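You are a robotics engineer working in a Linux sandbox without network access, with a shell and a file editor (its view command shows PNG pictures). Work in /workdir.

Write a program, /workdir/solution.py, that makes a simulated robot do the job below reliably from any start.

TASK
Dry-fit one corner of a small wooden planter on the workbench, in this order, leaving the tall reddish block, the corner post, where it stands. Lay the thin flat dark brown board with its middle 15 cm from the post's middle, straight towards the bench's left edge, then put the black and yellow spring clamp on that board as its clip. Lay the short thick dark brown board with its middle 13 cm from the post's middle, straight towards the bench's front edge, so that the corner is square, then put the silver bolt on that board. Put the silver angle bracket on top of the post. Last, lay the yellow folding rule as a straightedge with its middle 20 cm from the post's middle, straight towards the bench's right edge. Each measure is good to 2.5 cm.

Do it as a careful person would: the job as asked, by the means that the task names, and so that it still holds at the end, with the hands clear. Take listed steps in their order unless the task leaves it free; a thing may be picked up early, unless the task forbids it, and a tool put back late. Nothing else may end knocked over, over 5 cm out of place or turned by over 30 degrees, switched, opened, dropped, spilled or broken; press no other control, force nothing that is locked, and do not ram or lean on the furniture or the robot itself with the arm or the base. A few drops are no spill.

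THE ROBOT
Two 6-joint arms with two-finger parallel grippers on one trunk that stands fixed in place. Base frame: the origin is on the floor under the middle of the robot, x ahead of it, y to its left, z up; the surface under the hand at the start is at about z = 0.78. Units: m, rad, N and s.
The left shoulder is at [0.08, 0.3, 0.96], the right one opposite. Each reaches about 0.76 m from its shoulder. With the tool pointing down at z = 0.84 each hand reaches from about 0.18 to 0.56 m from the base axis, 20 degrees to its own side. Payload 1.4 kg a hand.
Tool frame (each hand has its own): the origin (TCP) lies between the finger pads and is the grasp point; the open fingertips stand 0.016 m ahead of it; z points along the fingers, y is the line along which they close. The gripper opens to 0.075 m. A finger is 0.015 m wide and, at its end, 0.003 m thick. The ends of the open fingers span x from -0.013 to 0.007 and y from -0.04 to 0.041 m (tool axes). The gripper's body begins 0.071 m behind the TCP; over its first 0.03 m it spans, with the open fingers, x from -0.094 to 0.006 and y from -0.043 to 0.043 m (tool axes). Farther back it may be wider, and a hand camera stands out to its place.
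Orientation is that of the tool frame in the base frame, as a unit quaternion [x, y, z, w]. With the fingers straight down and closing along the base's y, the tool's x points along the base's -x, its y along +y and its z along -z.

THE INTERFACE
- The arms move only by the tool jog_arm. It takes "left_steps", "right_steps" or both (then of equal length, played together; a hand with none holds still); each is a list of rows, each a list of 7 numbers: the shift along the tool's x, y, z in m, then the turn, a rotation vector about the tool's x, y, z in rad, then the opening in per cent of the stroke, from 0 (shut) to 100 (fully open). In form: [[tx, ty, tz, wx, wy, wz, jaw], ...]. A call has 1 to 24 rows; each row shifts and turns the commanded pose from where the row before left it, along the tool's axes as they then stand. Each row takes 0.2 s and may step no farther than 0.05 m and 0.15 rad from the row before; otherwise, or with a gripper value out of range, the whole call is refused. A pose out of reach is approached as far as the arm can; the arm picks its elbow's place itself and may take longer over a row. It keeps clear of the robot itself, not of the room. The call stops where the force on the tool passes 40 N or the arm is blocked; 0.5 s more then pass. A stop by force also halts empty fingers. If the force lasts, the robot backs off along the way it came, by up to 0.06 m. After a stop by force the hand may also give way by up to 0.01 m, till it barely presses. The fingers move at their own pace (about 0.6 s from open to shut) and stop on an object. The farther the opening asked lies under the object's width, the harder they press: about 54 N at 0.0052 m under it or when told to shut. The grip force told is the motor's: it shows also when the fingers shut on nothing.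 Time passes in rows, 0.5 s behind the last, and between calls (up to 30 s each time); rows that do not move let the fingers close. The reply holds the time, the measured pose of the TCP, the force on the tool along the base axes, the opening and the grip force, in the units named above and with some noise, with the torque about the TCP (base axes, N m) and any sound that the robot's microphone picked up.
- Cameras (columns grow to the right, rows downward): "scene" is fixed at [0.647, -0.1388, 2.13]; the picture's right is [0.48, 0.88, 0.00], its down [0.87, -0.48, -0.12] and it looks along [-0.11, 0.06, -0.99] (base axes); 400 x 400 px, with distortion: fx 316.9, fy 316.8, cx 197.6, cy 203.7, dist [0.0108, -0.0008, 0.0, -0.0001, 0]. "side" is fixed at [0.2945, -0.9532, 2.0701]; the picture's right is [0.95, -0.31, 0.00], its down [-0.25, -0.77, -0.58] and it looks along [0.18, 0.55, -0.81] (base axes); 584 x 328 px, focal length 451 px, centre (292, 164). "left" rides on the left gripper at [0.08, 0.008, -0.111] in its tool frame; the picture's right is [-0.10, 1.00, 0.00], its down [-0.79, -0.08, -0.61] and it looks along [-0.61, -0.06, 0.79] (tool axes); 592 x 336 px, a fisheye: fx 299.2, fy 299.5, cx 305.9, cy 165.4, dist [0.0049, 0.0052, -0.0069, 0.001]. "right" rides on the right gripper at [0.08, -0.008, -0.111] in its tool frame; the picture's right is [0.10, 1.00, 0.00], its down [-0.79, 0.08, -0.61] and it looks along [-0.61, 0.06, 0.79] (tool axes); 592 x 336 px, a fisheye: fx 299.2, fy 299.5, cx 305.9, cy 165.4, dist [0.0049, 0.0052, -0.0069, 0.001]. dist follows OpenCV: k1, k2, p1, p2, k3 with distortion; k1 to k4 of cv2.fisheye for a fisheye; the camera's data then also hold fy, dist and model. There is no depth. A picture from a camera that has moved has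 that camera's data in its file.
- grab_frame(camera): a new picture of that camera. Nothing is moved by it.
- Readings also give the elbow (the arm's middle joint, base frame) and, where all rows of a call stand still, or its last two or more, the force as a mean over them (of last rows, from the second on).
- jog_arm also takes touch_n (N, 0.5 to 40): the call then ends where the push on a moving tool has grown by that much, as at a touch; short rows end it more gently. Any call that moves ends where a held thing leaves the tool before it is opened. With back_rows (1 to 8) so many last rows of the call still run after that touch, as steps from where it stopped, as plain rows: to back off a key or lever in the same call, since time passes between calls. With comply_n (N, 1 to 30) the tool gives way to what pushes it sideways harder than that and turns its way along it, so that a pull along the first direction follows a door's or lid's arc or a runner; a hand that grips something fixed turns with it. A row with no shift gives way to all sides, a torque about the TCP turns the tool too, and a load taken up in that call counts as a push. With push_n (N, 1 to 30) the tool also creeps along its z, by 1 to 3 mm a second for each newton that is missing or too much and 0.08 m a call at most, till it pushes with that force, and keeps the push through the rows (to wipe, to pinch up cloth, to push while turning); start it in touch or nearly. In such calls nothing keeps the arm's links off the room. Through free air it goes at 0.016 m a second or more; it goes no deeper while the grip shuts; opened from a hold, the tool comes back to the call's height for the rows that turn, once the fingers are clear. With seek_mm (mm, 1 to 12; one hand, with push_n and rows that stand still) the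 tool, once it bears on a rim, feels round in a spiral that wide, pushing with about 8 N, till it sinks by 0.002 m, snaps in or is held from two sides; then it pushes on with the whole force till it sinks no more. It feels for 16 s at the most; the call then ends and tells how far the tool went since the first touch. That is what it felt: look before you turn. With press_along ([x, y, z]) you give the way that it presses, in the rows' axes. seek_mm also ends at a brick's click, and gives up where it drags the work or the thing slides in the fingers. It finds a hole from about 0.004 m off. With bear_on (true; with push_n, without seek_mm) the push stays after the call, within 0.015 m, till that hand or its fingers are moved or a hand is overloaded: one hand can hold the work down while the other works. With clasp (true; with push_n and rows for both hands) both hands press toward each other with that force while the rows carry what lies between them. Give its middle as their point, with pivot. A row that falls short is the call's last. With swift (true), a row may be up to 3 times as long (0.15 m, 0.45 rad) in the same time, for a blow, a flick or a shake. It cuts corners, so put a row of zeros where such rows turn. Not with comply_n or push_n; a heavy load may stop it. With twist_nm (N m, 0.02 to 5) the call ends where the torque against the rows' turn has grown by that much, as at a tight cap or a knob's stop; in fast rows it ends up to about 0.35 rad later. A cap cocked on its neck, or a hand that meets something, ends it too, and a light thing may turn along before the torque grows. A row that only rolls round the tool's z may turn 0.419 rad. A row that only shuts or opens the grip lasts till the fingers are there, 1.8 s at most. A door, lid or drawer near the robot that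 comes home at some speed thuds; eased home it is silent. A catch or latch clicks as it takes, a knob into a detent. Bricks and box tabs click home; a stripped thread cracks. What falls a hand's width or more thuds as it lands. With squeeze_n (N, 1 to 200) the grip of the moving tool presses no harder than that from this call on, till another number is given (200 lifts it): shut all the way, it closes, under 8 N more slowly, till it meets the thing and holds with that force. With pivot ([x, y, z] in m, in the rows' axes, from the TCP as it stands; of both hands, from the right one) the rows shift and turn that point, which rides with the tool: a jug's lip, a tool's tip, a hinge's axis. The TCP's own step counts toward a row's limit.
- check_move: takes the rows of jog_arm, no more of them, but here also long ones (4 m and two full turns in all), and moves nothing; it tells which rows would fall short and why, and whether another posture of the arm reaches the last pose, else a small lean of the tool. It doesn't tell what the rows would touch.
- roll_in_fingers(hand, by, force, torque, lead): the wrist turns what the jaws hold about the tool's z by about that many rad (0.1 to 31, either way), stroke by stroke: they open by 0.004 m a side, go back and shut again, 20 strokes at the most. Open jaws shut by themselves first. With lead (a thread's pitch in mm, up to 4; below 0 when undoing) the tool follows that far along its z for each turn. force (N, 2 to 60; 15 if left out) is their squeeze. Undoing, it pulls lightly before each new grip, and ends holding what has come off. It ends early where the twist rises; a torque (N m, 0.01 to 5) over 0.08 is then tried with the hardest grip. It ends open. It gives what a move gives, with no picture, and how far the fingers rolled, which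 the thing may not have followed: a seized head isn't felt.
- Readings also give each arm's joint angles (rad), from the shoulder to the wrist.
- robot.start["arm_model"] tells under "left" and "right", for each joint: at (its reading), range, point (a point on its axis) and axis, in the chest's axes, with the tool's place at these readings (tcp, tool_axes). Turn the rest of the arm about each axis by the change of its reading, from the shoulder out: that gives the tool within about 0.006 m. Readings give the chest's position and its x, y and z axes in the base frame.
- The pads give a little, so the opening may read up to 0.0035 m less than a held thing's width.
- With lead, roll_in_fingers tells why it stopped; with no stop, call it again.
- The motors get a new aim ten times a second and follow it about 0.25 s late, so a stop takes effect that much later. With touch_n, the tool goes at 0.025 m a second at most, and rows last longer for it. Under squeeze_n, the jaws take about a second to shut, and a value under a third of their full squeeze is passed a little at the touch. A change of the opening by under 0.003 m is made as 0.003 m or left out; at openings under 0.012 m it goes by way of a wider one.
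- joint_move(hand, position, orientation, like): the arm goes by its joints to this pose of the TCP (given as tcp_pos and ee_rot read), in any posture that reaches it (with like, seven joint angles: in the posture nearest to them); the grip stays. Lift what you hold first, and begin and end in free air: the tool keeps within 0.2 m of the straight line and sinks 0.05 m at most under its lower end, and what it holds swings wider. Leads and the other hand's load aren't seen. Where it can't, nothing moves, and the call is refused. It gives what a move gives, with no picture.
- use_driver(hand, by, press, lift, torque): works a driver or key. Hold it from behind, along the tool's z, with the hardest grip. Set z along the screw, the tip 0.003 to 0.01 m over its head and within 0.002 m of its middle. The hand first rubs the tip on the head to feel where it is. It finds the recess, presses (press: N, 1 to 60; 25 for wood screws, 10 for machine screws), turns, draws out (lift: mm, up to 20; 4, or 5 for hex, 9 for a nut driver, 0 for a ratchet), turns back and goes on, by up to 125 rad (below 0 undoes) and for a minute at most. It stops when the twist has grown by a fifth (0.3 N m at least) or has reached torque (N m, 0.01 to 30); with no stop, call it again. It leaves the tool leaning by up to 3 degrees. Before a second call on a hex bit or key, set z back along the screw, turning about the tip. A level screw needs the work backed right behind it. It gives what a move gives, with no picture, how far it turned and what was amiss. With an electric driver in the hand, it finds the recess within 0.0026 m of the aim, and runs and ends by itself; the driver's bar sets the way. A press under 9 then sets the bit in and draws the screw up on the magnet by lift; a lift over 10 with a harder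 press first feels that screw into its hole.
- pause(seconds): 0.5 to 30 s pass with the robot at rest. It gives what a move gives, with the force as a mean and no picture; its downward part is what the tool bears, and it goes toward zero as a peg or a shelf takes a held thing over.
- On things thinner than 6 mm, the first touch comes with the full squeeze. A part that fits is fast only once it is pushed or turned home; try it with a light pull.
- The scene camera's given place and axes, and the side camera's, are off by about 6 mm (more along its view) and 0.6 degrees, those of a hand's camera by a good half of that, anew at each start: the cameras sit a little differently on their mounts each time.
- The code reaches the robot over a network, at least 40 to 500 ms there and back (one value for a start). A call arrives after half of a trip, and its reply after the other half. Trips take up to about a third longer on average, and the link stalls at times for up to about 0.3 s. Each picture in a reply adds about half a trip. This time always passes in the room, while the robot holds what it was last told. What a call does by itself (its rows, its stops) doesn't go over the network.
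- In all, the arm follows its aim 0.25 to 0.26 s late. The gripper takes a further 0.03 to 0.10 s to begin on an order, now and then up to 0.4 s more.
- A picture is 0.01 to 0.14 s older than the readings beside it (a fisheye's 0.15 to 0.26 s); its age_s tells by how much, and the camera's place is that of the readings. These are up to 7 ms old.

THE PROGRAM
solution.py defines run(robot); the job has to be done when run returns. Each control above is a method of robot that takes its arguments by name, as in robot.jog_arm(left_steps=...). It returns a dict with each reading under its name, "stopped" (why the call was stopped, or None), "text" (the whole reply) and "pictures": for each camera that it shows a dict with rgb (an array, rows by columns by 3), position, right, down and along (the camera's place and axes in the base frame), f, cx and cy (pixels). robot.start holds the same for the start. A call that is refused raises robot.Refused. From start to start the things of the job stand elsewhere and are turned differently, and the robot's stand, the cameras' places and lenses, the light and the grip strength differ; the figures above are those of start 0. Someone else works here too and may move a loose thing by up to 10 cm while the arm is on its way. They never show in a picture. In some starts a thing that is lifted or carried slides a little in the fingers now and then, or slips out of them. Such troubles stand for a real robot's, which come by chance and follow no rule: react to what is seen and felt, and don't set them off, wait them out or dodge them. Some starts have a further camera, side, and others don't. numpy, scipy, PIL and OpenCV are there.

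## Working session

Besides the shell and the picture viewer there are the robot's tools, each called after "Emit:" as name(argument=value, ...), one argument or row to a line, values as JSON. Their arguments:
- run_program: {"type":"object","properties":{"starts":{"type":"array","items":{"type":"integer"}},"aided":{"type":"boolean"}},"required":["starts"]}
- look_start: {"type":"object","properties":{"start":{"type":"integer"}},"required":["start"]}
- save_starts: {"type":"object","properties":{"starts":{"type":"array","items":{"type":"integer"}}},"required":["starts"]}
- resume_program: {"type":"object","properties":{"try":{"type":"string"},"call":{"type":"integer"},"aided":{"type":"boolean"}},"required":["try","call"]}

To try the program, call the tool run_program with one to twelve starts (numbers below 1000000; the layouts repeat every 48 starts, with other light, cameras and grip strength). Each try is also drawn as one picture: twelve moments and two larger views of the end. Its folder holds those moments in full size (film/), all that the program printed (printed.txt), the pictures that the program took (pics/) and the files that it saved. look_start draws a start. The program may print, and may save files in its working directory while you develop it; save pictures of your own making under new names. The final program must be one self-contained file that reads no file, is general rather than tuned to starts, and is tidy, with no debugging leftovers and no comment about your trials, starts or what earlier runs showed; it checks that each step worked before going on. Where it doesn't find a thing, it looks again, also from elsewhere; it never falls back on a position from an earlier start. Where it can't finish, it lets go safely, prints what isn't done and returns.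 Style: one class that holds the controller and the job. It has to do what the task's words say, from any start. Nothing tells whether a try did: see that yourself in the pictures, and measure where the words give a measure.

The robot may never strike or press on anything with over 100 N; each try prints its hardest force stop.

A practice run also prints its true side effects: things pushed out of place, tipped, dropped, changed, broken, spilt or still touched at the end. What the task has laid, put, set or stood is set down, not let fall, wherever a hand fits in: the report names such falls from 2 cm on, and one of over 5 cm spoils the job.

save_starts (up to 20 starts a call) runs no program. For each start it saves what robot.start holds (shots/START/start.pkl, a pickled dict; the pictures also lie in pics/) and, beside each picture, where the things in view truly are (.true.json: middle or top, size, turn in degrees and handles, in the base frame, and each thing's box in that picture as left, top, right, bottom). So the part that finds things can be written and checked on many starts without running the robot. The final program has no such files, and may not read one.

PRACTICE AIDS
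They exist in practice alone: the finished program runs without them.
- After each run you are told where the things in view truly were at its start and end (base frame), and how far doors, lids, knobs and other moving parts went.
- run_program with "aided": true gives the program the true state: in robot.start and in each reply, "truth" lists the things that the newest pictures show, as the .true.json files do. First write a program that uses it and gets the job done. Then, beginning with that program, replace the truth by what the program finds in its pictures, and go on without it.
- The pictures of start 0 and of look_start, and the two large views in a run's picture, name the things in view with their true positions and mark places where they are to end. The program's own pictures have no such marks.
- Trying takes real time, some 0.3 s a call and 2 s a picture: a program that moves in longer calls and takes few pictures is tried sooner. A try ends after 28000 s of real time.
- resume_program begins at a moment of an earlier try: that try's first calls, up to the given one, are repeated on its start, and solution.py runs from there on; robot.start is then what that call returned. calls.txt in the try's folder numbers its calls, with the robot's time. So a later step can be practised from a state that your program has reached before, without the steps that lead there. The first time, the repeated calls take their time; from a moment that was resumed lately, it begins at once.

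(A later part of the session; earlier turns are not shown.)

```bash
cd /workdir; cat src/4_* src/5_*
```

```text
    # ------------------------------------------------------------------ cameras

    @staticmethod
    def given_pose(picture):
        left, _, right = np.linalg.svd(np.c_[picture["right"], picture["down"], picture["along"]])
        return frame(picture["position"], left @ right)

    @staticmethod
    def make_view(picture, pose):
        """A picture with its camera's pose and lens, and a mask of the pixels that can be used."""
        return Record(pose=pose, rgb=picture["rgb"].astype(np.float32), fisheye=picture.get("model") == "fisheye",
                      focal=np.float32([picture["f"], picture.get("fy", picture["f"])]),
                      centre=np.float32([picture["cx"], picture["cy"]]),
                      bend=np.float32(picture.get("dist", np.zeros(4))),
                      seen=np.pad(np.ones(np.subtract(picture["rgb"].shape[:2], 4), np.float32), 2))

    @staticmethod
    def project(view, points):
        """The pixels at which a view shows some points."""
        pose, k = view.pose.astype(np.float32), view.bend
        local = (np.asarray(points, np.float32) - pose[:3, 3]) @ pose[:3, :3]
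        radius = np.hypot(local[..., 0], local[..., 1]) + np.float32(1e-9)
        if view.fisheye:
            angle = np.arctan2(radius, local[..., 2])
            square = np.minimum(angle * angle, 2)
            scale = angle * (1 + square * (k[0] + square * (k[1] + square * (k[2] + square * k[3])))) / radius
        else:
            square = np.minimum((radius / local[..., 2]) ** 2, 2)
            scale = (1 + square * (k[0] + square * k[1])) / local[..., 2]
        return local[..., :2] * scale[..., None] * view.focal + view.centre

    def blot(self, mask, view, points, margin, whole=True):
        """Clear the picture of a convex body from a mask, or only a band along its outline."""
        middles = (points[:, None] + points[None]).reshape(-1, 3) / 2 if view.fisheye else points
        ahead = middles[unit(middles - view.pose[:3, 3]) @ view.pose[:3, 2] > 0.05]
        if len(ahead) > 2:
            outline = cv2.convexHull(np.int32(np.round(self.project(view, ahead))))
            cv2.polylines(mask, [outline], True, 0, 2 * margin + 1)
            if whole:
                cv2.fillConvexPoly(mask, outline, 0)

    @staticmethod
    def finger_corners(sign, opening):
        """The corners of one finger's sections in the tool frame."""
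        return np.array([block((rear, FINGER_FRONT), sign * (opening / 2 + np.array([0, thick])), (z,))
                         for z, rear, thick in FINGER])

    def hide_hand(self, view, arm):
        """Mask a hand, and the lens's dark rim, in the view of its own camera."""
        tool, opening = view.pose @ inverse(self.camera_seat(arm)), self.grip_width(arm)
        for sign in (-1, 1):
            sections = self.finger_corners(sign, opening)
            for near, far in zip(sections, sections[1:]):
                self.blot(view.seen, view, carry(tool, np.vstack([near, far])), 3)
        reach = opening / 2 + 0.024
        self.blot(view.seen, view, carry(tool, block((-0.09, 0.007), (-reach, 0, reach), (-0.063, -0.1))), 3)
        rows, columns = np.indices(view.seen.shape)
        view.seen[np.hypot(columns - view.centre[0], rows - view.centre[1]) > 1.02 * view.focal[0]] = 0

    def hide_arm(self, view, arm):
        """Mask an arm in the overhead view."""
        centres, radii = self.arm_spheres(arm, self.posture(arm), STROKE)
        sizes = (radii + 0.015) * view.focal[0] / np.linalg.norm(centres - view.pose[:3, 3], axis=1)
        for pixel, size in zip(self.project(view, centres), sizes):
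            cv2.circle(view.seen, (int(pixel[0]), int(pixel[1])), int(size) + 1, 0, -1)

    def camera_seat(self, arm, calibration=None):
        calibration = self.calibration if calibration is None else calibration
        return displaced(arm.camera, calibration[SEAT[arm.side]])

    def find_seat(self, arm, picture):
        """Find how the camera sits on the hand from the outline of the open fingers."""
        view = self.make_view(picture, self.camera_seat(arm))
        z = np.linspace(0.015, -0.05, 40)
        rear, thick = (np.interp(-z, -FINGER[:, 0], FINGER[:, column]) for column in (1, 2))
        half, lines = self.grip_width(arm) / 2, []
        for sign in (-1, 1):
            outer = np.c_[0 * z + FINGER_FRONT, sign * (half + thick), z]
            tip = np.linspace(outer[0], [rear[0], sign * half, z[0]], 8) + [0, 0, 0.001]
            inner = np.c_[rear, 0 * z + sign * half, z][:24]
            lines += [(outer, [0, sign * 6e-4, 0]), (tip, [0, 0, 9e-4]), (inner, [0, -sign * 6e-4, 0])]
        points = np.vstack([line for line, _ in lines])
        outward = np.vstack([np.tile(way, (len(line), 1)) for line, way in lines])
        warmth = blur(np.log(view.rgb + 8) @ np.float32([1.5, 0, -1]), 1.0)
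        best = np.zeros(3)
        for step, count in ((0.0012, 9), (0.0004, 4)):
            shifts = best + block(*[np.arange(-count, count + 1) * step] * 3)
            outside, inside = (sample(warmth, self.project(view, points + way * outward - shifts[:, None]))
                               for way in (2, -2))
            score = np.tanh((outside - inside) / 0.3).mean(1)
            best = shifts[score.argmax()]
        if score.max() > 0.4:
            slope = np.eye(len(SPREAD))[SEAT[arm.side]][:3]
            gain = self.doubt @ slope.T @ np.linalg.inv(slope @ self.doubt @ slope.T + np.eye(3) * 0.0009 ** 2)
            self.calibration += gain @ best
            self.doubt -= gain @ slope @ self.doubt

    # ------------------------------------------------------------------ calibration

    @staticmethod
    def as_mapped(pose, error):
        """A camera's pose in a map that is shifted, turned and scaled by this error."""
        middle, rotation = np.array([0.55, 0.0, BENCH_Z]), turn([0, 0, 1], error[2])
        position = middle + (1 + error[3]) * rotation @ (pose[:3, 3] - middle) + [error[0], error[1], 0]
        return frame(position, rotation @ pose[:3, :3])

    def camera_pose(self, arm, calibration):
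        """Where in the map a hand's camera is under some calibration."""
        tool = self.chain(arm, self.read_joints(arm) + self.joint_error(arm, calibration))[0]
        return self.as_mapped(tool @ self.camera_seat(arm, calibration), calibration[:4])

    def camera_slope(self, arm):
        """How a hand camera's pose changes with the calibration."""
        pose = self.camera_pose(arm, self.calibration)
        return np.array([change_between(pose, self.camera_pose(arm, self.calibration + 1e-5 * step))
                         for step in np.eye(len(SPREAD))]).T / 1e-5

    def bench_texture(self, view, window):
        """The bare bench as a view shows it, on a window of the map's cells, and where it shows."""
        bare, cells = view.seen.copy(), self.cells[window]
        for thing in self.bodies():
            for box in thing.shape.boxes:
                self.blot(bare, view, carry(thing.pose, block(*(box + [[-0.006], [0.006]]).T)), 2)
        pixels = self.project(view, cells)
        grey = np.log(view.rgb @ np.float32([0.3, 0.5, 0.2]) + 8)
        shown = (sample(bare, pixels) > 0.99) & self.on_bench(cells, 0.008)
        if view.fisheye:
            grey, rays = blur(grey, 0.9), cells - view.pose[:3, 3]
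            shown &= (rays ** 2).sum(-1) < 0.005 * view.focal[0] * -rays[..., 2]
        return cv2.remap(grey, pixels, None, cv2.INTER_CUBIC), shown.astype(np.float32)

    @staticmethod
    def grain(grey, shown, scale):
        """The texture at one scale, freed of the light, with marks across the grain stressed."""
        def mean(image, *sigma):
            return blur(image * shown, *sigma) / (blur(shown, *sigma) + 1e-4)

        detail = mean(grey, scale) - mean(grey, 4 * scale)
        detail -= 0.6 * mean(detail, 0.3, 8 * scale)
        detail /= np.sqrt(mean(detail * detail, 8 * scale) + 0.003 ** 2)
        return 2.5 * np.tanh(detail / 2.5) * shown

    @staticmethod
    def bench_slope(pose, points):
        """How the bench points seen by a camera move with a change of its pose."""
        rays = points - pose[:3, 3]
        slope = np.concatenate([np.tile(np.eye(3), (len(rays), 1, 1)),
                                np.cross(np.eye(3), rays[:, None]).transpose(0, 2, 1)], 2)
        return slope[:, :2] - rays[:, :2, None] / rays[:, 2, None, None] * slope[:, 2:]

    def search_pose(self, view, window, doubt):
        """The likely change of a camera's pose that lays its picture best over the map."""
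        seen = self.grain(*self.bench_texture(view, window), 1.6)[::2, ::2]
        known = cv2.copyMakeBorder(self.grain(self.map.grey[window], self.map.shown[window], 1.6)[::2, ::2],
                                   8, 8, 8, 8, cv2.BORDER_CONSTANT)
        corner, cell = self.cells[window][0, 0], 2 * MAP_CELL

        def rays_to_cells(pose):
            x, y, height = pose[:3, 3] - corner
            return np.array([[0, -height, y], [-height, 0, x], [0, 0, cell]]) @ pose[:3, :3]

        best, best_change = -np.inf, np.zeros(6)
        for change in self.random.multivariate_normal(np.zeros(6), doubt, 400):
            warp = rays_to_cells(displaced(view.pose, change)) @ np.linalg.inv(rays_to_cells(view.pose))
            laid = cv2.warpPerspective(seen, warp, seen.shape[::-1])
            _, score, _, (column, row) = cv2.minMaxLoc(cv2.matchTemplate(known, laid, cv2.TM_CCORR))
            score /= np.sqrt((laid * laid).sum() + 1)
            if score > best:
                best, best_change = score, change + np.r_[cell * (row - 8), cell * (column - 8), 0, 0, 0, 0]
        return best_change

    def align(self, view, window, doubt, change):
        """Refine a change of a camera's pose. Returns it, its weight and the pictures' likeness."""
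        start, prior, weight, likeness = view.pose, np.linalg.inv(doubt), np.zeros((6, 6)), 0.0
        for scale in (3.0, 3.0, 2.4, 2.0, 2.0, 1.5, 1.5, 1.5):
            moved = Record(**{**vars(view), "pose": displaced(start, change)})
            grey, shown = self.bench_texture(moved, window)
            shown *= self.map.shown[window]
            inner = cv2.erode(shown, np.ones((5, 5))) > 0
            if inner.sum() < 1200:
                return change, weight, 0.0
            layers = self.grain(grey, shown, scale), self.grain(self.map.grey[window], shown, scale)
            slope = self.bench_slope(moved.pose, self.cells[window][inner])
            seen, known = (np.einsum("in,nij->nj", np.array(np.gradient(layer, MAP_CELL))[:, inner], slope)
                           for layer in layers)
            misfit, both = (layers[0] - layers[1])[inner], (seen + known) / 2
            trust = 1 / (misfit.var() * 8 * np.pi * scale ** 2)
            values, vectors = np.linalg.eigh(seen.T @ known + known.T @ seen)
            weight = trust * (0.4 * vectors * np.maximum(values, 0) @ vectors.T + 0.2 * both.T @ both)
            change = change + np.linalg.solve(weight + prior, trust * both.T @ misfit - prior @ change)
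            likeness = np.corrcoef(layers[0][inner], layers[1][inner])[0, 1]
        return change, weight, likeness

    def register(self, arm, view):
        """Lay a hand's picture over the map, and let the calibration learn from it."""
        slope = self.camera_slope(arm)
        doubt = slope @ self.doubt @ slope.T + np.eye(6) * 1e-7
        rows, columns = np.nonzero(self.bench_texture(view, np.s_[::4, ::4])[1])
        if len(rows) < 100:
            return False
        window = np.s_[max(4 * rows.min() - 16, 0):4 * rows.max() + 16,
                       max(4 * columns.min() - 16, 0):4 * columns.max() + 16]
        tries = [self.align(view, window, doubt, np.zeros(6))]
        for spread, enough in ((doubt, 0.72), (4 * doubt, 0.55)):
            if max(likeness for _, _, likeness in tries) < enough:
                tries.append(self.align(view, window, spread, self.search_pose(view, window, spread)))
        change, weight, likeness = max(tries, key=lambda found: found[2])
        strangeness = change @ np.linalg.solve(doubt, change)
        if likeness < (0.45 if strangeness < 10 else 0.55):
            return False
        if strangeness > 25:
            self.doubt *= strangeness / 12
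            doubt = slope @ self.doubt @ slope.T + np.eye(6) * 1e-7
        view.pose, gain = displaced(view.pose, change), self.doubt @ slope.T @ np.linalg.inv(doubt)
        for _ in range(3):
            self.calibration += gain @ change_between(self.camera_pose(arm, self.calibration), view.pose)
        self.doubt -= gain @ (doubt - np.linalg.inv(np.linalg.inv(doubt) + weight / 1.5)) @ gain.T
        return True

    def reconcile(self, arm, view, thing, found):
        """A hand sees a thing off its known place: put part of that down to the thing, part to the calibration."""
        middle = carry(found.pose, [(0, 0, thing.shape.size[2] / 4)])
        slope, known = self.bench_slope(view.pose, middle)[0] @ self.camera_slope(arm), 0.004 ** 2
        unseen = found.pose[:2, :2] * (0.001 + 0.15 * thing.shape.size[:2] * (1 - found.sight))
        pull = np.linalg.solve(known * np.eye(2) + slope @ self.doubt @ slope.T + unseen @ unseen.T,
                               (found.pose - thing.pose)[:2, 3])
        self.calibration -= self.doubt @ slope.T @ pull
        thing.pose = flat_pose(*(thing.pose[:2, 3] + known * pull), thing.pose[2, 3], yaw_of(found.pose))

    def look(self, arm):
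        """A picture of a hand's camera, with the camera's true pose."""
        self.reply = self.robot.pause(seconds=0.5)
        picture = self.robot.grab_frame(camera=arm.side)["pictures"][arm.side]
        view = self.make_view(picture, self.camera_pose(arm, self.calibration))
        self.hide_hand(view, arm)
        if arm.held:
            arm.held.pose = self.tool_pose(arm) @ arm.grip.load
        view.registered = self.register(arm, view)
        self.add_colours(view)
        return view

    # ------------------------------------------------------------------ finding things

    def add_colours(self, view):
        """Give a view its planes of colour classes and tones, judged against the bench's wood.
        Wood pales in bright light, so silver is judged against wood of the same brightness."""
        rgb = blur(view.rgb, 0.8 if view.fisheye else 0.45)
        tones, spots = np.log(rgb + 8), self.cells[::8, ::8].reshape(-1, 3)
        pixels = self.project(view, spots[self.on_bench(spots, 0.02)])
        shown = sample(view.seen, pixels) > 0.9
        wood = np.median(sample(tones, pixels)[shown] if shown.sum() > 50 else tones[view.seen > 0], 0)
        red, green, blue = np.moveaxis(tones - wood, -1, 0)
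        warm, cold = red - green, blue - (red + green) / 2
        levels, greys = sample(np.dstack([green, cold - warm]), pixels)[shown].T
        alike = {level: greys[(np.abs(levels - level) < 0.1) & (greys > -0.15)] for level in np.arange(0.15, 1.5, 0.1)}
        paling = [(0, 0)] + [(level, max(np.median(values), 0)) for level, values in alike.items() if len(values) > 25]
        grey = cold - warm - np.interp(green, *np.transpose(paling))
        view.planes = np.dstack([
            ramp(warm - 0.1 * green, 0.16, 0.28) * ramp(green, -0.2, -0.6) * ramp(cold + 0.1 * green, -0.55, -0.4),
            ramp(warm, 0.08, 0.22) * ramp(cold, -0.05, -0.2),
            ramp(-cold - 1.5 * np.maximum(warm, 0), 0.12, 0.4),
            ramp(green, -0.3, -0.8) * ramp(cold - warm, -0.05, 0.2),
            np.clip(grey / 0.35, -0.2, 2) * ramp(green, -1.6, -1.0)]).astype(np.float32)
        view.tones, view.reach = tones, None

    @staticmethod
    def layers(view, reach):
        """A view's colour classes, the run of its edges and its wealth of detail, for a given reach in pixels."""
        if reach != view.reach:
            down, right = np.gradient(blur(view.tones, reach / 4) * max(reach / 2, 1), axis=(0, 1))
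            xx, yy, xy = (blur((a * b).mean(2), reach / 2.5) for a, b in ((right, right), (down, down), (right, down)))
            run = np.dstack([xx - yy, 2 * xy]) / (xx + yy + 0.02 ** 2)[..., None]
            down, right = np.gradient(view.tones[..., 1])
            xx, yy, xy = (blur(a * b, max(reach / 2, 1.6)) for a, b in ((right, right), (down, down), (right, down)))
            details = np.log(xx + yy - np.hypot(xx - yy, 2 * xy) + 0.012 ** 2) / 2
            view.reach, view.layers = reach, (blur(view.planes, reach / 2.2), run, details)
        return view.layers

    def visible_part(self, view, thing, pose):
        """Where in a view no other thing stands before a thing at this pose, or shows its own outline."""
        mask, eye = view.seen.copy(), view.pose[:3, 3]
        for other in self.things.values():
            if other is not thing and other.pose is not None:
                top, rise = other.pose[2, 3] + other.shape.size[2], other.pose[2, 3] - pose[2, 3]
                nearer = np.linalg.norm((other.pose[:3, 3] - eye)[:2]) < np.linalg.norm((pose[:3, 3] - eye)[:2])
                before = top > pose[2, 3] + 0.005 and (nearer or rise > 0.005)
                for part, _ in other.shape.parts * bool(before or view.fisheye):
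                    self.blot(mask, view, carry(other.pose, part), 2 * view.fisheye, before)
        return mask

    def outline_match(self, view, mask, shape, poses, width):
        """For many poses, how well a shape's outline shows in a view, and the share of it in sight."""
        edges, eyes = shape.edges, carry(inverse(poses), [view.pose[:3, 3]])[:, 0]
        facing = [eyes @ normals.T > (edges.points * normals).sum(1) for normals in (edges.first, edges.second)]
        lines = ((eyes - shape.size * [0, 0, 0.5]) @ SIGHT_LINES.T).argmax(1)
        which, spot = np.nonzero((facing[0] != facing[1]) & shape.edges_shown[lines])
        rays = edges.points[spot] - eyes[which]
        across = np.cross(edges.steps[spot], rays)
        lengths = np.linalg.norm(across, axis=1) / (rays * rays).sum(1)
        across = unit(across) * np.sign((across * (edges.first + edges.second)[spot]).sum(1, keepdims=True))
        pixel = np.linalg.norm(eyes[0]) / view.focal[0]
        reach = max(round(width / pixel), 1.3)
        planes, run, details = self.layers(view, reach)
        rays, across = (np.einsum("nij,nj->ni", poses[which, :3, :3], way) for way in (rays, across))
        inner, outer = (self.project(view, view.pose[:3, 3] + rays + way * pixel * across) for way in (-reach, reach))
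        step = (sample(planes, inner) - sample(planes, outer))[np.arange(len(spot)), edges.colours[spot]]
        x, y = unit(outer - inner).T
        along = (sample(run, (inner + outer) / 2) * np.c_[x * x - y * y, 2 * x * y]).sum(1)
        weights = lengths * sample(mask, inner) * sample(mask, outer)
        total, in_sight, matched = (np.bincount(which, value, len(poses)) for value in
                                    (lengths, weights, weights * (0.55 * np.clip(step, -1, 1) + 0.45 * along)))
        match = matched / (in_sight + 0.1 * total)
        if len(shape.marks) and view.fisheye:
            pixels = self.project(view, carry(poses, shape.marks.reshape(-1, 3))).reshape(len(poses), -1, 7, 2)
            detail, shown = sample(details, pixels), sample(mask, pixels).min(-1) * shape.marks_shown[lines]
            marked = np.tanh(1.3 * (detail[..., 0] - np.sort(detail[..., 1:])[..., -2]))
            match += 0.65 * (marked * np.abs(marked) * shown).sum(1) / (shown.sum(1) + 2.5)
        return match, in_sight / total

    def floor_under(self, thing, points):
        """The height of what a thing rests on at some places."""
        base = self.things.get(STEPS.get(thing.name))
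        if base is None or base.pose is None:
            return np.full(points.shape[:-1], BENCH_Z)
        local = (points - base.pose[:3, 3]) @ base.pose[:3, :2]
        return BENCH_Z + base.shape.size[2] * (np.abs(local) < base.shape.size[:2] / 2 + 0.004).all(-1)

    def fit(self, thing, shape, guess, views, span, any_turn=False, firmness=0.0):
        """Move a thing from a guess, by up to `span`, till its outline fits some views best.
        With firmness, it takes better proof to turn it away from the guess."""
        skin, radius = carry(guess, shape.skin), np.hypot(*shape.size[:2]) / 2
        views = [view for view in views if sample(view.seen, self.project(view, skin)).any()] or views[:1]
        masks = [self.visible_part(view, thing, guess) for view in views]

        def rate(places, width):
            match, sight = np.swapaxes([self.outline_match(view, mask, shape, flat_pose(*places.T), width)
                                        for view, mask in zip(views, masks)], 0, 1)
            gain = ((match - 0.15) * sight).sum(0) - firmness * (places[:, 3] - yaw_of(guess)) ** 2
            return gain, (match * sight).sum(0) / (sight.sum(0) + 1e-6), sight.max(0)

        def best_of(groups, width):
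            gains = np.array([rate(places, width)[0] for places in groups])
            return groups[np.arange(len(groups)), gains.argmax(1)], gains.max(1)

        step = 0.005 if span > 0.01 else 0.003
        shifts = np.arange(-round(span / step), round(span / step) + 1) * step
        turns = np.arange(0, shape.period, min(1.3 * step / radius, 0.2)) if any_turn else shifts / radius
        best = np.outer(turns, [0, 0, 0, 1]) + [*guess[:3, 3], yaw_of(guess)]
        best, gains = best_of(best[:, None] + block(shifts, shifts, (0,), (0,)), 0.8 * step)
        gains[(gains < np.roll(gains, 1)) | (gains < np.roll(gains, -1))] -= 0.05
        best = best[np.argsort(-gains)[:5 if any_turn else 2]]
        while step > 0.0006:
            step /= 2
            near = np.arange(-2, 3) * step
            best, gains = best_of(best[:, None] + block(near, near, (0,), near / radius), max(step, 0.002))
            best = best[np.argsort(-gains)[:(len(best) + 1) // 2]]
        gain, score, sight = rate(best[:1], 0.002)
        return Record(shape=shape, pose=flat_pose(*best[0]), score=score[0], sight=sight[0], gain=gain[0])

    def likely_places(self, thing, views, floor, allowed, count):
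        """Where the views show a thing's colour, in a patch of its size that no other thing explains."""
        shape = thing.shapes[0]
        spots = self.cells[::2, ::2] + [0, 0, floor - BENCH_Z + shape.skin[:, 2].mean()]
        shown, weight = 0, 0.2
        for view in views:
            free = view.seen.copy()
            for other in self.bodies(thing.name):
                if other.name in self.things and other.pose[2, 3] + other.shape.size[2] > floor + 0.003:
                    self.blot(free, view, carry(other.pose, other.shape.skin), 1)
            pixels = self.project(view, spots)
            shown += sample(view.planes[..., shape.parts[-1][1]].clip(0, 1) * free, pixels)
            weight += sample(view.seen, pixels)
        shown, cell = shown / weight, 2 * MAP_CELL
        shown -= cv2.morphologyEx(shown, cv2.MORPH_OPEN, np.ones((1, int(1.7 * shape.size[0] / cell) | 1)))
        sigma = np.sqrt(shape.size[0] * shape.size[1]) / 4 / cell
        strength = (blur(shown, sigma) - 0.7 * blur(shown, 2.5 * sigma)) * allowed(spots)
        for _ in range(count):
            peak = np.unravel_index(strength.argmax(), strength.shape)
            if strength[peak] > 0.01:
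                strength *= np.linalg.norm(spots - spots[peak], axis=2) > max(0.3 * shape.size[0], 0.03)
                yield flat_pose(*spots[peak][:2], floor, 0)

    def search(self, thing, views):
        """The best fit of a thing anywhere on the bench or on the thing that it belongs on."""
        base, guesses = self.things.get(STEPS.get(thing.name)), [] if thing.pose is None else [thing.pose]
        wanted = (4 if thing.name in SEATS else 7) + 2 * len(thing.misses)
        for some in (views[:count] for count in {1, len(views)}):
            places = list(self.likely_places(thing, some, BENCH_Z, self.in_work_area, wanted))
            if base and base.pose is not None and thing.touched:
                places += self.likely_places(thing, some, base.pose[2, 3] + base.shape.size[2],
                                             lambda spots: self.floor_under(thing, spots) > BENCH_Z, 1)
            guesses += [place for place in places if all(gap_between(place, guess) > 0.012 for guess in guesses)]
        return self.best_fit(thing, guesses, views)

    def best_fit(self, thing, guesses, views):
        """The best fit of a thing near some places, however it is turned, or None."""
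        fits = [self.fit(thing, shape, guess, views, 0.024, True)
                for guess in guesses for shape in thing.shapes[:None if thing.upset else 1]]
        others = [other for other in self.bodies(thing.name) if other.name in self.things]
        fits = [found for found in fits if found.sight > 0.25 and not self.overlaps(found, others)
                and abs(self.floor_under(thing, found.pose[:3, 3]) - found.pose[2, 3]) < 0.005]
        if not fits:
            return None
        best = max(fits, key=lambda found: found.score + 0.05 * (found.shape is thing.shape)
                   - 0.15 * self.overlaps(found, self.clutter) - 0.05 * self.times_missed(thing, found.pose))
        for _ in range(2):
            best = max(best, self.fit(thing, best.shape, best.pose, views, 0.024), key=lambda found: found.gain)
        return best

    @staticmethod
    def times_missed(thing, pose):
        """How often a thing was looked for at a place in vain."""
        return sum(gap_between(pose, miss) < 0.025 for miss in thing.misses)

    def in_work_area(self, points):
        return self.on_bench(points, -0.005) & (points[..., 0] < self.bench[0][0] + 0.49) & (points[..., 1] < 0.5)

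    def find_bench(self, view):
        """The bench top's corners, from its front and right edges in the overhead view."""
        tones = blur(np.log(view.rgb + 8), 0.7)
        middles = block(np.arange(0.54, 0.79, 0.004), np.arange(-0.1, 0.25, 0.004), (BENCH_Z,))
        score = 0
        for outward in -np.eye(2):
            line = (outward / 2 + np.outer(np.linspace(-0.48, 0.48, 60), outward[::-1])) * BENCH_SIZE
            inner, outer = (self.project(view, middles[:, None] + np.c_[line + way * outward, np.zeros(60)])
                            for way in (-0.005, 0.005))
            step = np.tanh((sample(tones, inner) - sample(tones, outer)) @ [1, 0, -1] / 0.2)
            score = score + (step * sample(view.seen, inner) * sample(view.seen, outer)).mean(1)
        middle = middles[score.argmax(), :2] + 0.012
        self.bench = middle - BENCH_SIZE / 2, middle + BENCH_SIZE / 2

    def overlaps(self, found, others):
        """Whether a fit takes up room that other things hold."""
        core = carry(found.pose, (found.shape.skin + found.shape.boxes.mean((0, 1))) / 2)
        return self.clearance(core[None], others)[0] < 0.001

    def find_clutter(self, view):
        """Boxes round whatever else stands on the bench."""
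        marked = view.planes[..., [WALNUT, CHERRY, BLACK]].max(2) * view.seen
        for thing in self.things.values():
            if thing.pose is not None:
                self.blot(marked, view, carry(thing.pose, thing.shape.skin), 2)
        marked = (sample(marked, self.project(view, self.cells)) > 0.4) & self.on_bench(self.cells, 0.03)
        marked = cv2.morphologyEx(np.uint8(marked), cv2.MORPH_CLOSE, np.ones((7, 7)))
        self.clutter = []
        for outline in cv2.findContours(marked, cv2.RETR_EXTERNAL, cv2.CHAIN_APPROX_SIMPLE)[0]:
            middle, size, angle = cv2.minAreaRect(outline[:, 0, ::-1].astype(np.float32) * MAP_CELL)
            if max(size) > 0.05:
                half = np.divide(size, 2) + 0.004
                self.clutter.append(self.crate(flat_pose(*(middle + MAP_ORIGIN), BENCH_Z, np.radians(angle)),
                                               (*-half, 0), (*half, 0.1 if min(size) > 0.03 else 0.01)))
```

```bash
cd /workdir; cat src/6_* src/7_*
```

```text
    # ------------------------------------------------------------------ paths

    def room_around(self, arm, postures, bodies):
        """For each posture, the gap between the arm with its load and all around it. The post gets a wider berth."""
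        points, radii = self.arm_spheres(arm, postures, max(arm.opening, self.grip_width(arm)))
        if arm.held:
            load = carry(self.chain(arm, postures)[0] @ arm.grip.load, arm.held.shape.skin)
            points, radii = np.concatenate([points, load], 1), np.r_[radii, np.zeros(load.shape[1])]
        beside = max(self.bench[1][1], 0.65) if self.bench else 0.65
        return np.min([self.clearance(points, bodies + [self.trunk], radii),
                       0.65 * self.clearance(points, [body for body in bodies if body.name == "post"], radii),
                       (points[..., 2] - radii).min(1) - BENCH_Z, beside - (np.abs(points[..., 1]) + radii).max(1)], 0)

    def waypoints(self, arm, ends, spread):
        """Random postures round the way between two postures."""
        shares = self.random.uniform(-0.3, 1.3, (900, 1))
        poses = self.chain(arm, ends[0] + shares.clip(0, 1) * (ends[1] - ends[0]))[0]
        way = np.diff(self.chain(arm, ends)[0][:, :3, 3], axis=0)
        shifts = way * ((shares + self.random.normal(0, 0.3, (900, 3))).clip(0, 1) - shares.clip(0, 1))
        shifts += self.random.uniform([-0.07, -0.05, 0], [0.02, 0.05, 0.2], (900, 3)) * [spread, spread, 1]
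        postures, reach = self.solve(arm, shifted(poses, shifts * self.random.uniform(0.1, 1.2, (900, 1))))
        postures[:, 3:] += self.random.normal(0, 0.12 * spread ** 2, (900, 3)) * (reach[:, None] < 0.002)
        postures[:, 2:4] = np.clip(postures[:, 2:4], [0.45, -1.35], [2.9, 1.35])
        return postures[(self.joint_room(arm, postures) > 0.03) & (np.abs(postures[:, 4] - np.pi / 2) < 1.25)]

    @staticmethod
    def thinned(nodes, more, count):
        """Some postures, followed by those of some more that best fill the gaps between them."""
        gaps = np.linalg.norm((more[:, None] - nodes) * LEVERS, axis=2).min(1)
        for _ in range(min(count, len(more))):
            nodes = np.vstack([nodes, more[gaps.argmax()]])
            gaps = np.minimum(gaps, np.linalg.norm((more - nodes[-1]) * LEVERS, axis=1))
        return nodes

    def find_path(self, arm, goal):
        """A short joint path to a posture that keeps clear of everything and keeps a load low, or None."""
        bodies = self.bodies(arm.held.name if arm.held else None)
        nodes = ends = np.array([self.posture(arm), goal])
        end_places = self.chain(arm, ends)[0][:, :3, 3]
        end_gaps = np.minimum(self.room_around(arm, ends, bodies), 0.02) - 0.004

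        def clear(postures):
            places = self.chain(arm, postures)[0][:, None, :3, 3]
            wanted = (end_gaps + 0.2 * np.linalg.norm(places - end_places, axis=2)).min(1)
            return self.room_around(arm, postures, bodies) >= np.minimum(wanted, 0.03)

        @cache
        def joined(a, b):
            count = int(np.abs((nodes[b] - nodes[a]) * LEVERS).max() / 0.012) + 3
            return clear(np.linspace(nodes[a], nodes[b], count)).all()

        if joined(0, 1):
            return list(ends)
        for spread in (1.0, 2.0, 3.0):
            more = np.vstack([ends, self.waypoints(arm, ends, spread)])
            nodes = self.thinned(nodes, more[clear(more)], 160)
            heights = (self.chain(arm, nodes)[0][:, 2, 3] - end_places[:, 2].max()).clip(0) * bool(arm.held)
            lengths = np.linalg.norm((nodes[:, None] - nodes) * LEVERS, axis=2) + 0.002
            neighbours = lengths <= np.sort(lengths)[:, :16].max(1)
            neighbours[:2] = True
            lengths = lengths ** 1.4 * (1 + 15 * (heights[:, None] + heights)) * (neighbours | neighbours.T)
            for _ in range(400):
                before, route = dijkstra(lengths, indices=0, return_predecessors=True)[1], [1]
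                if before[1] < 0:
                    break
                while route[0] != 0:
                    route.insert(0, before[route[0]])
                blocked = [pair for pair in zip(route, route[1:]) if not joined(*pair)]
                if not blocked:
                    path = [0]
                    while path[-1] != 1:
                        path.append(next(node for node in reversed(route) if joined(path[-1], node)))
                    return list(nodes[path])
                for a, b in blocked:
                    lengths[a, b] = lengths[b, a] = 0
        return None

    def travel(self, arm, goal):
        """Take an arm to a posture, round whatever is in the way."""
        path = self.find_path(arm, goal)
        if path is None:
            raise Setback(f"no free way for the {arm.side} arm")
        self.follow({arm.side: path}, 0.025 if arm.held else 0.035)

    def rest_posture(self, arm):
        return np.array([-1.1, -0.2, 2.05, 1.25, np.pi / 2, 0.0]) + self.calibration[OFFSET[arm.side]]

    def park(self, arm):
        """Fold an arm aside, out of the overhead camera's way. Empty fingers open as it sets out again."""
        if np.abs(self.posture(arm) - self.rest_posture(arm)).max() > 0.1:
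            self.travel(arm, self.rest_posture(arm))
        if not arm.held:
            arm.opening = STROKE

    def visit(self, arm, goal):
        """Take an arm to a posture over the bench, with the other one out of its way."""
        self.park(next(other for other in self.arms.values() if other is not arm))
        self.travel(arm, goal)

    def viewpoints(self, arm, target, bodies):
        """Free postures in which an arm's camera has a point in plain view, the best first."""
        yaw, tilt, span, aside = block(np.radians(np.arange(-160, 161, 16)), np.radians(np.arange(-24, 43, 11)),
                                       (0.2, 0.24, 0.29), (-0.5, 0, 0.5)).T
        axes, gaze = tool_axes(yaw, tilt), unit(np.c_[0.15 * np.abs(aside) - 0.45, aside, 0 * yaw + 0.89])
        eyes = target - np.einsum("nij,nj->ni", axes, gaze) * span[:, None]
        postures, reach = self.solve(arm, frame(eyes - axes @ arm.camera[:3, 3], axes))
        sight = target + np.linspace(0.15, 1, 18)[:, None] * (eyes - target)[:, None]
        free = ((reach > 0.006) & (self.clearance(sight, bodies) > 0.015)
                & (self.room_around(arm, postures, self.bodies()) > 0.03))
        order = np.argsort(2 * tilt ** 2 + 4 * span + 0.1 * np.abs(postures[:, 5]) + 2 * np.abs(aside))
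        return postures[order[free[order]]], eyes[order[free[order]]]

    # ------------------------------------------------------------------ planning

    def strain(self, arm, tools):
        """Postures for tool poses and their cost, infinite where they are out of reach."""
        postures, reach = self.solve(arm, tools)
        cost = 0.02 / np.maximum(reach, 1e-3) + 0.8 * (postures[..., 4] - np.pi / 2) ** 2 + 0.1 * postures[..., 5] ** 2
        return postures, np.where(reach > 0.004, cost, np.inf)

    @staticmethod
    def crowding(gaps):
        return np.where(gaps > 0.004, (0.016 / np.maximum(gaps, 0.004)) ** 2, np.inf)

    def pose_cost(self, arm, tools, openings, bodies):
        """The cost of tool poses, from the arm's strain and from how close it comes to things."""
        postures, cost = self.strain(arm, tools)
        near = np.isfinite(cost)
        if near.any():
            points, radii = self.arm_spheres(arm, postures[near], openings[near])
            above = (points[..., 2] - radii)[:, radii > 0].min(1) - BENCH_Z
            cost[near] += self.crowding(np.minimum(self.clearance(points, bodies + [self.trunk], radii), above))
        return cost

    def station_cost(self, arm, tools, exits, openings, bodies):
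        """The cost of working at tool poses, and for each the best of its shifts to a pose in free air."""
        cost, leaving = self.pose_cost(arm, tools, openings, bodies), np.full(exits.shape[:2], np.inf)
        near = np.isfinite(cost)
        for k in range(exits.shape[1]):
            leaving[near, k] = 0.2 * k + np.max([
                self.pose_cost(arm, shifted(tools[near], share * exits[near, k]), openings[near], bodies)
                for share in (0.5, 1)], 0)
        return np.maximum(cost, leaving.min(1)), exits[np.arange(len(exits)), leaving.argmin(1)]

    def grasp_costs(self, arm, grasps, pose, bodies):
        """The cost of each grasp of a thing at a pose, and the shift from it to free air."""
        exits = grasps.exits @ pose[:3, :3].T
        costs, exits = self.station_cost(arm, pose @ grasps.poses, exits, grasps.openings, bodies)
        return costs + grasps.costs, exits

    def surroundings(self, thing, ignored=()):
        """What a hand at a thing has to keep off. It may come close to the top of the thing's base."""
        base = self.things.get(STEPS[thing.name])
        if base is None or base.pose is None or base.name in ignored:
            return self.bodies(thing.name, *ignored)
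        low, high = base.shape.boxes[0]
        return self.bodies(thing.name, base.name, *ignored) + [self.crate(base.pose, low, high - [0, 0, 0.012])]

    def target(self, name):
        """The pose on the bench that the job gives to a board or the rule."""
        ahead, left = STEPS[name]
        return flat_pose(*(self.things["post"].pose[:2, 3] + [ahead, left]), BENCH_Z, np.arctan2(left, ahead))

    def lane(self, thing, bodies):
        """Poses from a plank's target back towards the robot, with the cost of pushing it home from each."""
        poses = shifted(self.target(thing.name), np.outer(np.arange(26), [-0.01, 0, 0]))
        skins = carry(poses, thing.shape.skin)
        gaps = np.minimum(self.clearance(skins, [body for body in bodies if body.name in self.things]),
                          self.clearance(skins, self.clutter) + 0.025)
        lane = Record(poses=poses, lying=self.crowding(gaps), pushing=np.full(len(poses), np.inf))
        if STEPS[thing.name][1]:
            lane.arm = self.arms["left" if STEPS[thing.name][1] > 0 else "right"]
            for tilt in PUSH_TILTS:
                axes = tool_axes(0, tilt)
                corner = [-thing.shape.size[1] / 2, 0, 0.0045 + (FINGER_FRONT - FINGER[0, 1]) * np.sin(tilt)]
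                lane.tools = frame(poses[:, :3, 3] + corner - axes @ [FINGER[0, 1], 0, FINGER[0, 0]], axes)
                if self.solve(lane.arm, lane.tools[0])[1] > 0.012:
                    break
            cost = self.pose_cost(lane.arm, lane.tools, np.full(len(poses), STROKE), bodies)
            lane.pushing[:-2] = np.maximum.accumulate(cost + lane.lying)[2:]
        return lane

    def goals(self, thing, bodies):
        """The poses in which a thing may be set down for its step, and their costs."""
        base = self.things.get(STEPS[thing.name])
        if base is None:
            lane = self.lane(thing, bodies)
            costs = np.r_[lane.lying[:2] + [0, 1.5], np.inf, lane.pushing[3:] + 3 + 0.1 * np.arange(3, len(lane.poses))]
            return Record(poses=lane.poses, costs=costs)
        places = [(0, 0, 0)]
        if base.name == "post":
            places = [*block((-0.012, 0, 0.012), (-0.012, 0, 0.012), (0,)),
                      *block((-0.012,), (-0.012, 0.012), (0.14, 0.28))]
        x, y, tip = np.repeat(places, 36, 0).T
        yaw = np.tile(np.radians(np.arange(0, 360, 10)), len(places))
        seats = flat_pose(0, 0, 0, yaw + yaw_of(base.pose)) @ frame([*np.negative(SEATS[thing.name]), 0])
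        poses = frame(base.pose[:3, 3] + np.c_[x, y, 0 * x], turn([0, -1, 0], tip)) @ seats
        poses[:, 2, 3] += base.pose[2, 3] + base.shape.size[2] - carry(poses, thing.shape.skin)[..., 2].min(1)
        askew = np.abs({"clamp": np.cos(yaw), "bolt": np.sin(yaw), "bracket": 0 * yaw}[thing.name])
        gaps = self.clearance(carry(poses, thing.shape.skin), [body for body in bodies if body.pose is not base.pose])
        costs = np.where(askew < 0.8, 4 * askew ** 2 + 80 * np.hypot(x, y) + 20 * tip, np.inf)
        return Record(poses=poses, costs=costs + self.crowding(gaps))

    def free_spots(self, thing):
        """Poses on the bench where a thing is out of the way of all that is still to do."""
        x, y, yaw = block(np.arange(0.31, 0.62, 0.04), np.arange(-0.44, 0.49, 0.04),
                          np.arange(0, thing.shape.period, np.pi / 6)).T
        poses = flat_pose(x, y, BENCH_Z, yaw)
        skins = carry(poses, thing.shape.skin[::3])
        taken = self.bodies(thing.name)
        for name, step in STEPS.items():
            if name not in self.done and not isinstance(step, str) and not name == thing.name == self.next_step():
                half = np.abs(self.target(name)[:2, :2]) @ self.things[name].shape.size[:2] / 2
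                middle = frame(self.target(name)[:3, 3])
                taken.append(self.crate(middle, (*-half, 0), (*half, 0.1)))
                if step[1] and name == self.next_step() and middle[0, 3] > 0.55:
                    taken += [self.crate(middle, (0.5 - middle[0, 3], -half[1], 0), (*half, 0.1)),
                              self.crate(middle, (0.3 - middle[0, 3], -0.04, 0), (0, 0.04, 0.1))]
        gaps = self.clearance(skins, taken)
        free = (gaps > 0.018) & self.on_bench(skins, -0.01).all(1) & self.on_bench(poses[:, :3, 3], 0.06)
        costs = (0.04 / np.maximum(gaps, 0.018)) ** 2 + 4 * np.linalg.norm(poses[:, :2, 3] - thing.pose[:2, 3], axis=1)
        return Record(poses=poses[free], costs=costs[free])

    def best_setting(self, arm, grasps, costs, goals, bodies):
        """The cheapest pair of a grasp and a goal that an arm can serve, or None."""
        usable, open_goals = np.flatnonzero(np.isfinite(costs)), np.flatnonzero(np.isfinite(goals.costs))
        usable = usable[np.argsort(costs[usable])[:600 if len(open_goals) < 100 else 200]]
        open_goals = open_goals[np.argsort(goals.costs[open_goals])[:500]]
        if not len(usable) or not len(open_goals):
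            return None
        goal, grasp = (index.ravel() for index in np.meshgrid(open_goals, usable))
        tools, known = goals.poses[goal] @ grasps.holds[grasp], goals.costs[goal] + costs[grasp]
        least, best = known + self.strain(arm, tools)[1], None
        for batch in np.array_split(np.argsort(least)[:6000], 15):
            if not len(batch) or least[batch[0]] >= (best.cost - 0.3 if best else np.inf):
                break
            exits = grasps.exits[grasp[batch]] @ np.swapaxes(goals.poses[goal[batch], :3, :3], 1, 2)
            cost, exits = self.station_cost(arm, tools[batch], exits, grasps.openings[grasp[batch]], bodies)
            k = (cost + known[batch]).argmin()
            if cost[k] + known[batch[k]] < (best.cost if best else np.inf):
                best = Record(arm=arm, cost=cost[k] + known[batch[k]], grasp=grasp[batch[k]],
                              goal=goals.poses[goal[batch[k]]], exit=exits[k])
        return best

    def plan_transfer(self, thing, goals, bodies):
        """The cheapest way to take a thing and set it down at one of some goals, or None."""
        grasps, plans = thing.shape.grasps, []
        swung = carry(thing.pose @ grasps.poses @ inverse(grasps.holds), thing.shape.skin[::3])
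        gap = self.clearance(carry(thing.pose, thing.shape.skin)[None], bodies)[0]
        knocking = 20 * (self.clearance(swung, bodies) < min(gap, 0.005) - 0.001)
        for arm in self.arms.values():
            costs, exits = self.grasp_costs(arm, grasps, thing.pose, bodies)
            plan = self.best_setting(arm, grasps, costs + knocking, goals, bodies)
            if plan:
                plan.thing, plan.goals, plan.entry = thing, goals, exits[plan.grasp]
                plans.append(plan)
        return min(plans, key=lambda plan: plan.cost, default=None)

    def onward_costs(self, thing, spots, goals, bodies):
        """Roughly what it would cost to take a thing on from each of some spots to its goals."""
        grasps, onward = thing.shape.grasps, np.full(len(spots.poses), np.inf)
        plain = np.flatnonzero(np.abs(grasps.poses - grasps.holds).max((1, 2)) < 1e-6)
        plain, open_goals = plain[np.argsort(grasps.costs[plain])[:200]], np.argsort(goals.costs)[:500]
        for arm in self.arms.values():
            tools = goals.poses[open_goals, None] @ grasps.holds[plain]
            costs = self.strain(arm, tools)[1] + goals.costs[open_goals, None]
            tools = tools[costs.argmin(0), np.arange(len(plain))]
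            costs = costs.min(0) + grasps.costs[plain] + self.pose_cost(arm, tools, grasps.openings[plain], bodies)
            best = np.argsort(costs)[:24]
            taking = self.strain(arm, spots.poses[:, None] @ grasps.poses[plain[best]])[1]
            onward = np.minimum(onward, (taking + costs[best]).min(1))
        return onward

    def plan_stopover(self, thing, goals, bodies):
        """A move to a free spot from which a thing can be taken on to its goals, or None."""
        spots = self.free_spots(thing)
        spots.costs += self.onward_costs(thing, spots, goals, bodies)
        return self.plan_transfer(thing, spots, bodies)

    def plan_clearing(self, thing):
        """A move that takes a thing out of the way, or None."""
        spots, bodies = self.free_spots(thing), self.surroundings(thing)
        spots.costs += 20 * (np.linalg.norm(spots.poses[:, :2, 3] - thing.pose[:2, 3], axis=1) < 0.06)
        base = self.things.get(STEPS[thing.name])
        if base and base.name in STEPS:
            now, base.pose = base.pose, self.target(base.name)
            spots.costs += 0.5 * np.minimum(self.onward_costs(thing, spots, self.goals(thing, []), []), 20)
            base.pose = now
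        return self.plan_transfer(thing, spots, bodies)

    def plan_step(self, thing):
        """The next move for a thing's step: straight there, by a stopover, or first clearing the way."""
        others = [other for other in self.bodies(thing.name) if other.name in STEPS]
        movable = [other for other in others if other.name not in self.done]
        riders = [other for other in others if STEPS[other.name] == thing.name and other.pose[2, 3] > BENCH_Z]
        if riders:
            return self.plan_clearing(riders[0])
        best, best_cost = None, np.inf
        for blockers in (group for count in range(3) for group in combinations(movable, count)):
            bodies = self.surroundings(thing, [other.name for other in blockers])
            for planner, detour in ((self.plan_transfer, 0), (self.plan_stopover, 5)):
                extra = detour + 8 * len(blockers)
                if best_cost > extra + 8:
                    plan = planner(thing, self.goals(thing, bodies), bodies)
                    cost = plan.cost + extra if plan else np.inf
                    if cost < best_cost and blockers:
                        plan = next(filter(None, map(self.plan_clearing, blockers)), None)
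                    if plan and cost < best_cost:
                        best, best_cost = plan, cost
        return best

    def ease(self, thing, pose):
        """How well the hands get at a thing at some pose. It is zero where no grasp reaches it."""
        bodies = self.surroundings(thing)
        return sum(np.exp(-self.grasp_costs(arm, thing.shape.grasps, pose, bodies)[0] / 8).sum()
                   for arm in self.arms.values())

    def slides(self, thing, bodies):
        """The harmless ways to slide a thing with a fingertip: its contact, its travel and the thing's new pose."""
        skin = carry(thing.pose, thing.shape.skin[thing.shape.skin[:, 2] > 0.008] * [1, 1, 0])
        inertia = (thing.shape.size[:2] ** 2).sum() / 12
        for axes, share in product(turn([0, 0, 1], np.arange(16) * np.pi / 8), (-0.6, 0, 0.6)):
            along, across = ((skin - skin.mean(0)) @ axes[:, :2]).T
            met = np.abs(across - share * np.abs(across).max()) < 0.008
            if not met.any():
                continue
            step, poses = 0.01 * axes[:, 0], [thing.pose]
            contact = skin.mean(0) + axes[:, :2] @ [along[met].min(), across[met].mean()]
            while len(poses) < 10 and abs(change_between(thing.pose, poses[-1])[5]) < 0.7:
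                lever = contact + (len(poses) - 1) * step - poses[-1][:3, 3]
                spin = np.cross(lever, step) / (inertia + lever @ lever)
                poses.append(displaced(poses[-1], np.r_[step - np.cross(spin, lever), spin]))
            poses = np.array(poses)
            gaps = self.clearance(carry(poses, thing.shape.skin), bodies)
            free = gaps > np.minimum(gaps[0] + 0.001 * np.arange(len(poses)), 0.02) - 0.003
            room = np.cumprod(free & self.on_bench(poses[:, :3, 3], 0.04)).sum() - 1
            for count in {room, min(room, 4)} if room > 2 else ():
                yield contact, (count - 1) * step, poses[count]

    def plan_nudge(self, thing):
        """A push with the fingertips that takes a thing to where the hands get at it best, or None."""
        yaw, tilt, roll = np.radians(block(np.arange(-75, 76, 15), (10, 30, 45, 57, 68), np.arange(-120, 121, 30))).T
        tools, points = frame([0, 0, 0], tool_axes(yaw, tilt) @ turn([0, 0, 1], roll)), self.hand_points(NUDGE_OPENING)
        tips = carry(tools, points[points[:, 2] == FINGER[0, 0]])
        tools = shifted(tools, np.c_[-tips[..., :2].mean(1), 0.005 - tips[..., 2].min(1)])
        tools = tools[carry(tools, points)[..., 2].min(1) > 0.003]
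        exits = np.stack([np.tile([0, 0, 0.06], (len(tools), 1)), 0.07 * unit([0, 0, 0.3] - tools[:, :3, 2])], 1)
        openings, others, plans = np.full(len(tools), NUDGE_OPENING), self.bodies(thing.name), []
        for (contact, way, goal), lead, arm in product(self.slides(thing, others), (0.022, 0.035), self.arms.values()):
            starts, travel = shifted(tools, contact - lead * unit(way)), way + lead * unit(way)
            costs, entries = self.station_cost(arm, starts, exits, openings, self.bodies())
            for share in (1, 0.67, 0.33):
                on = np.isfinite(costs)
                further = shifted(starts[on], share * travel)
                costs[on] = costs[on].clip(self.station_cost(arm, further, entries[on, None], openings[on], others)[0])
            best = costs.argmin()
            if np.isfinite(costs[best]):
                cost = costs[best] - 4 * np.log(self.ease(thing, goal) + 1e-4) + 60 * (goal[0, 3] - abs(goal[1, 3]))
                plans.append(Record(arm=arm, cost=cost, start=starts[best], entry=entries[best],
                                    travel=travel, goal=goal))
        return min(plans, key=lambda plan: plan.cost, default=None)
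```

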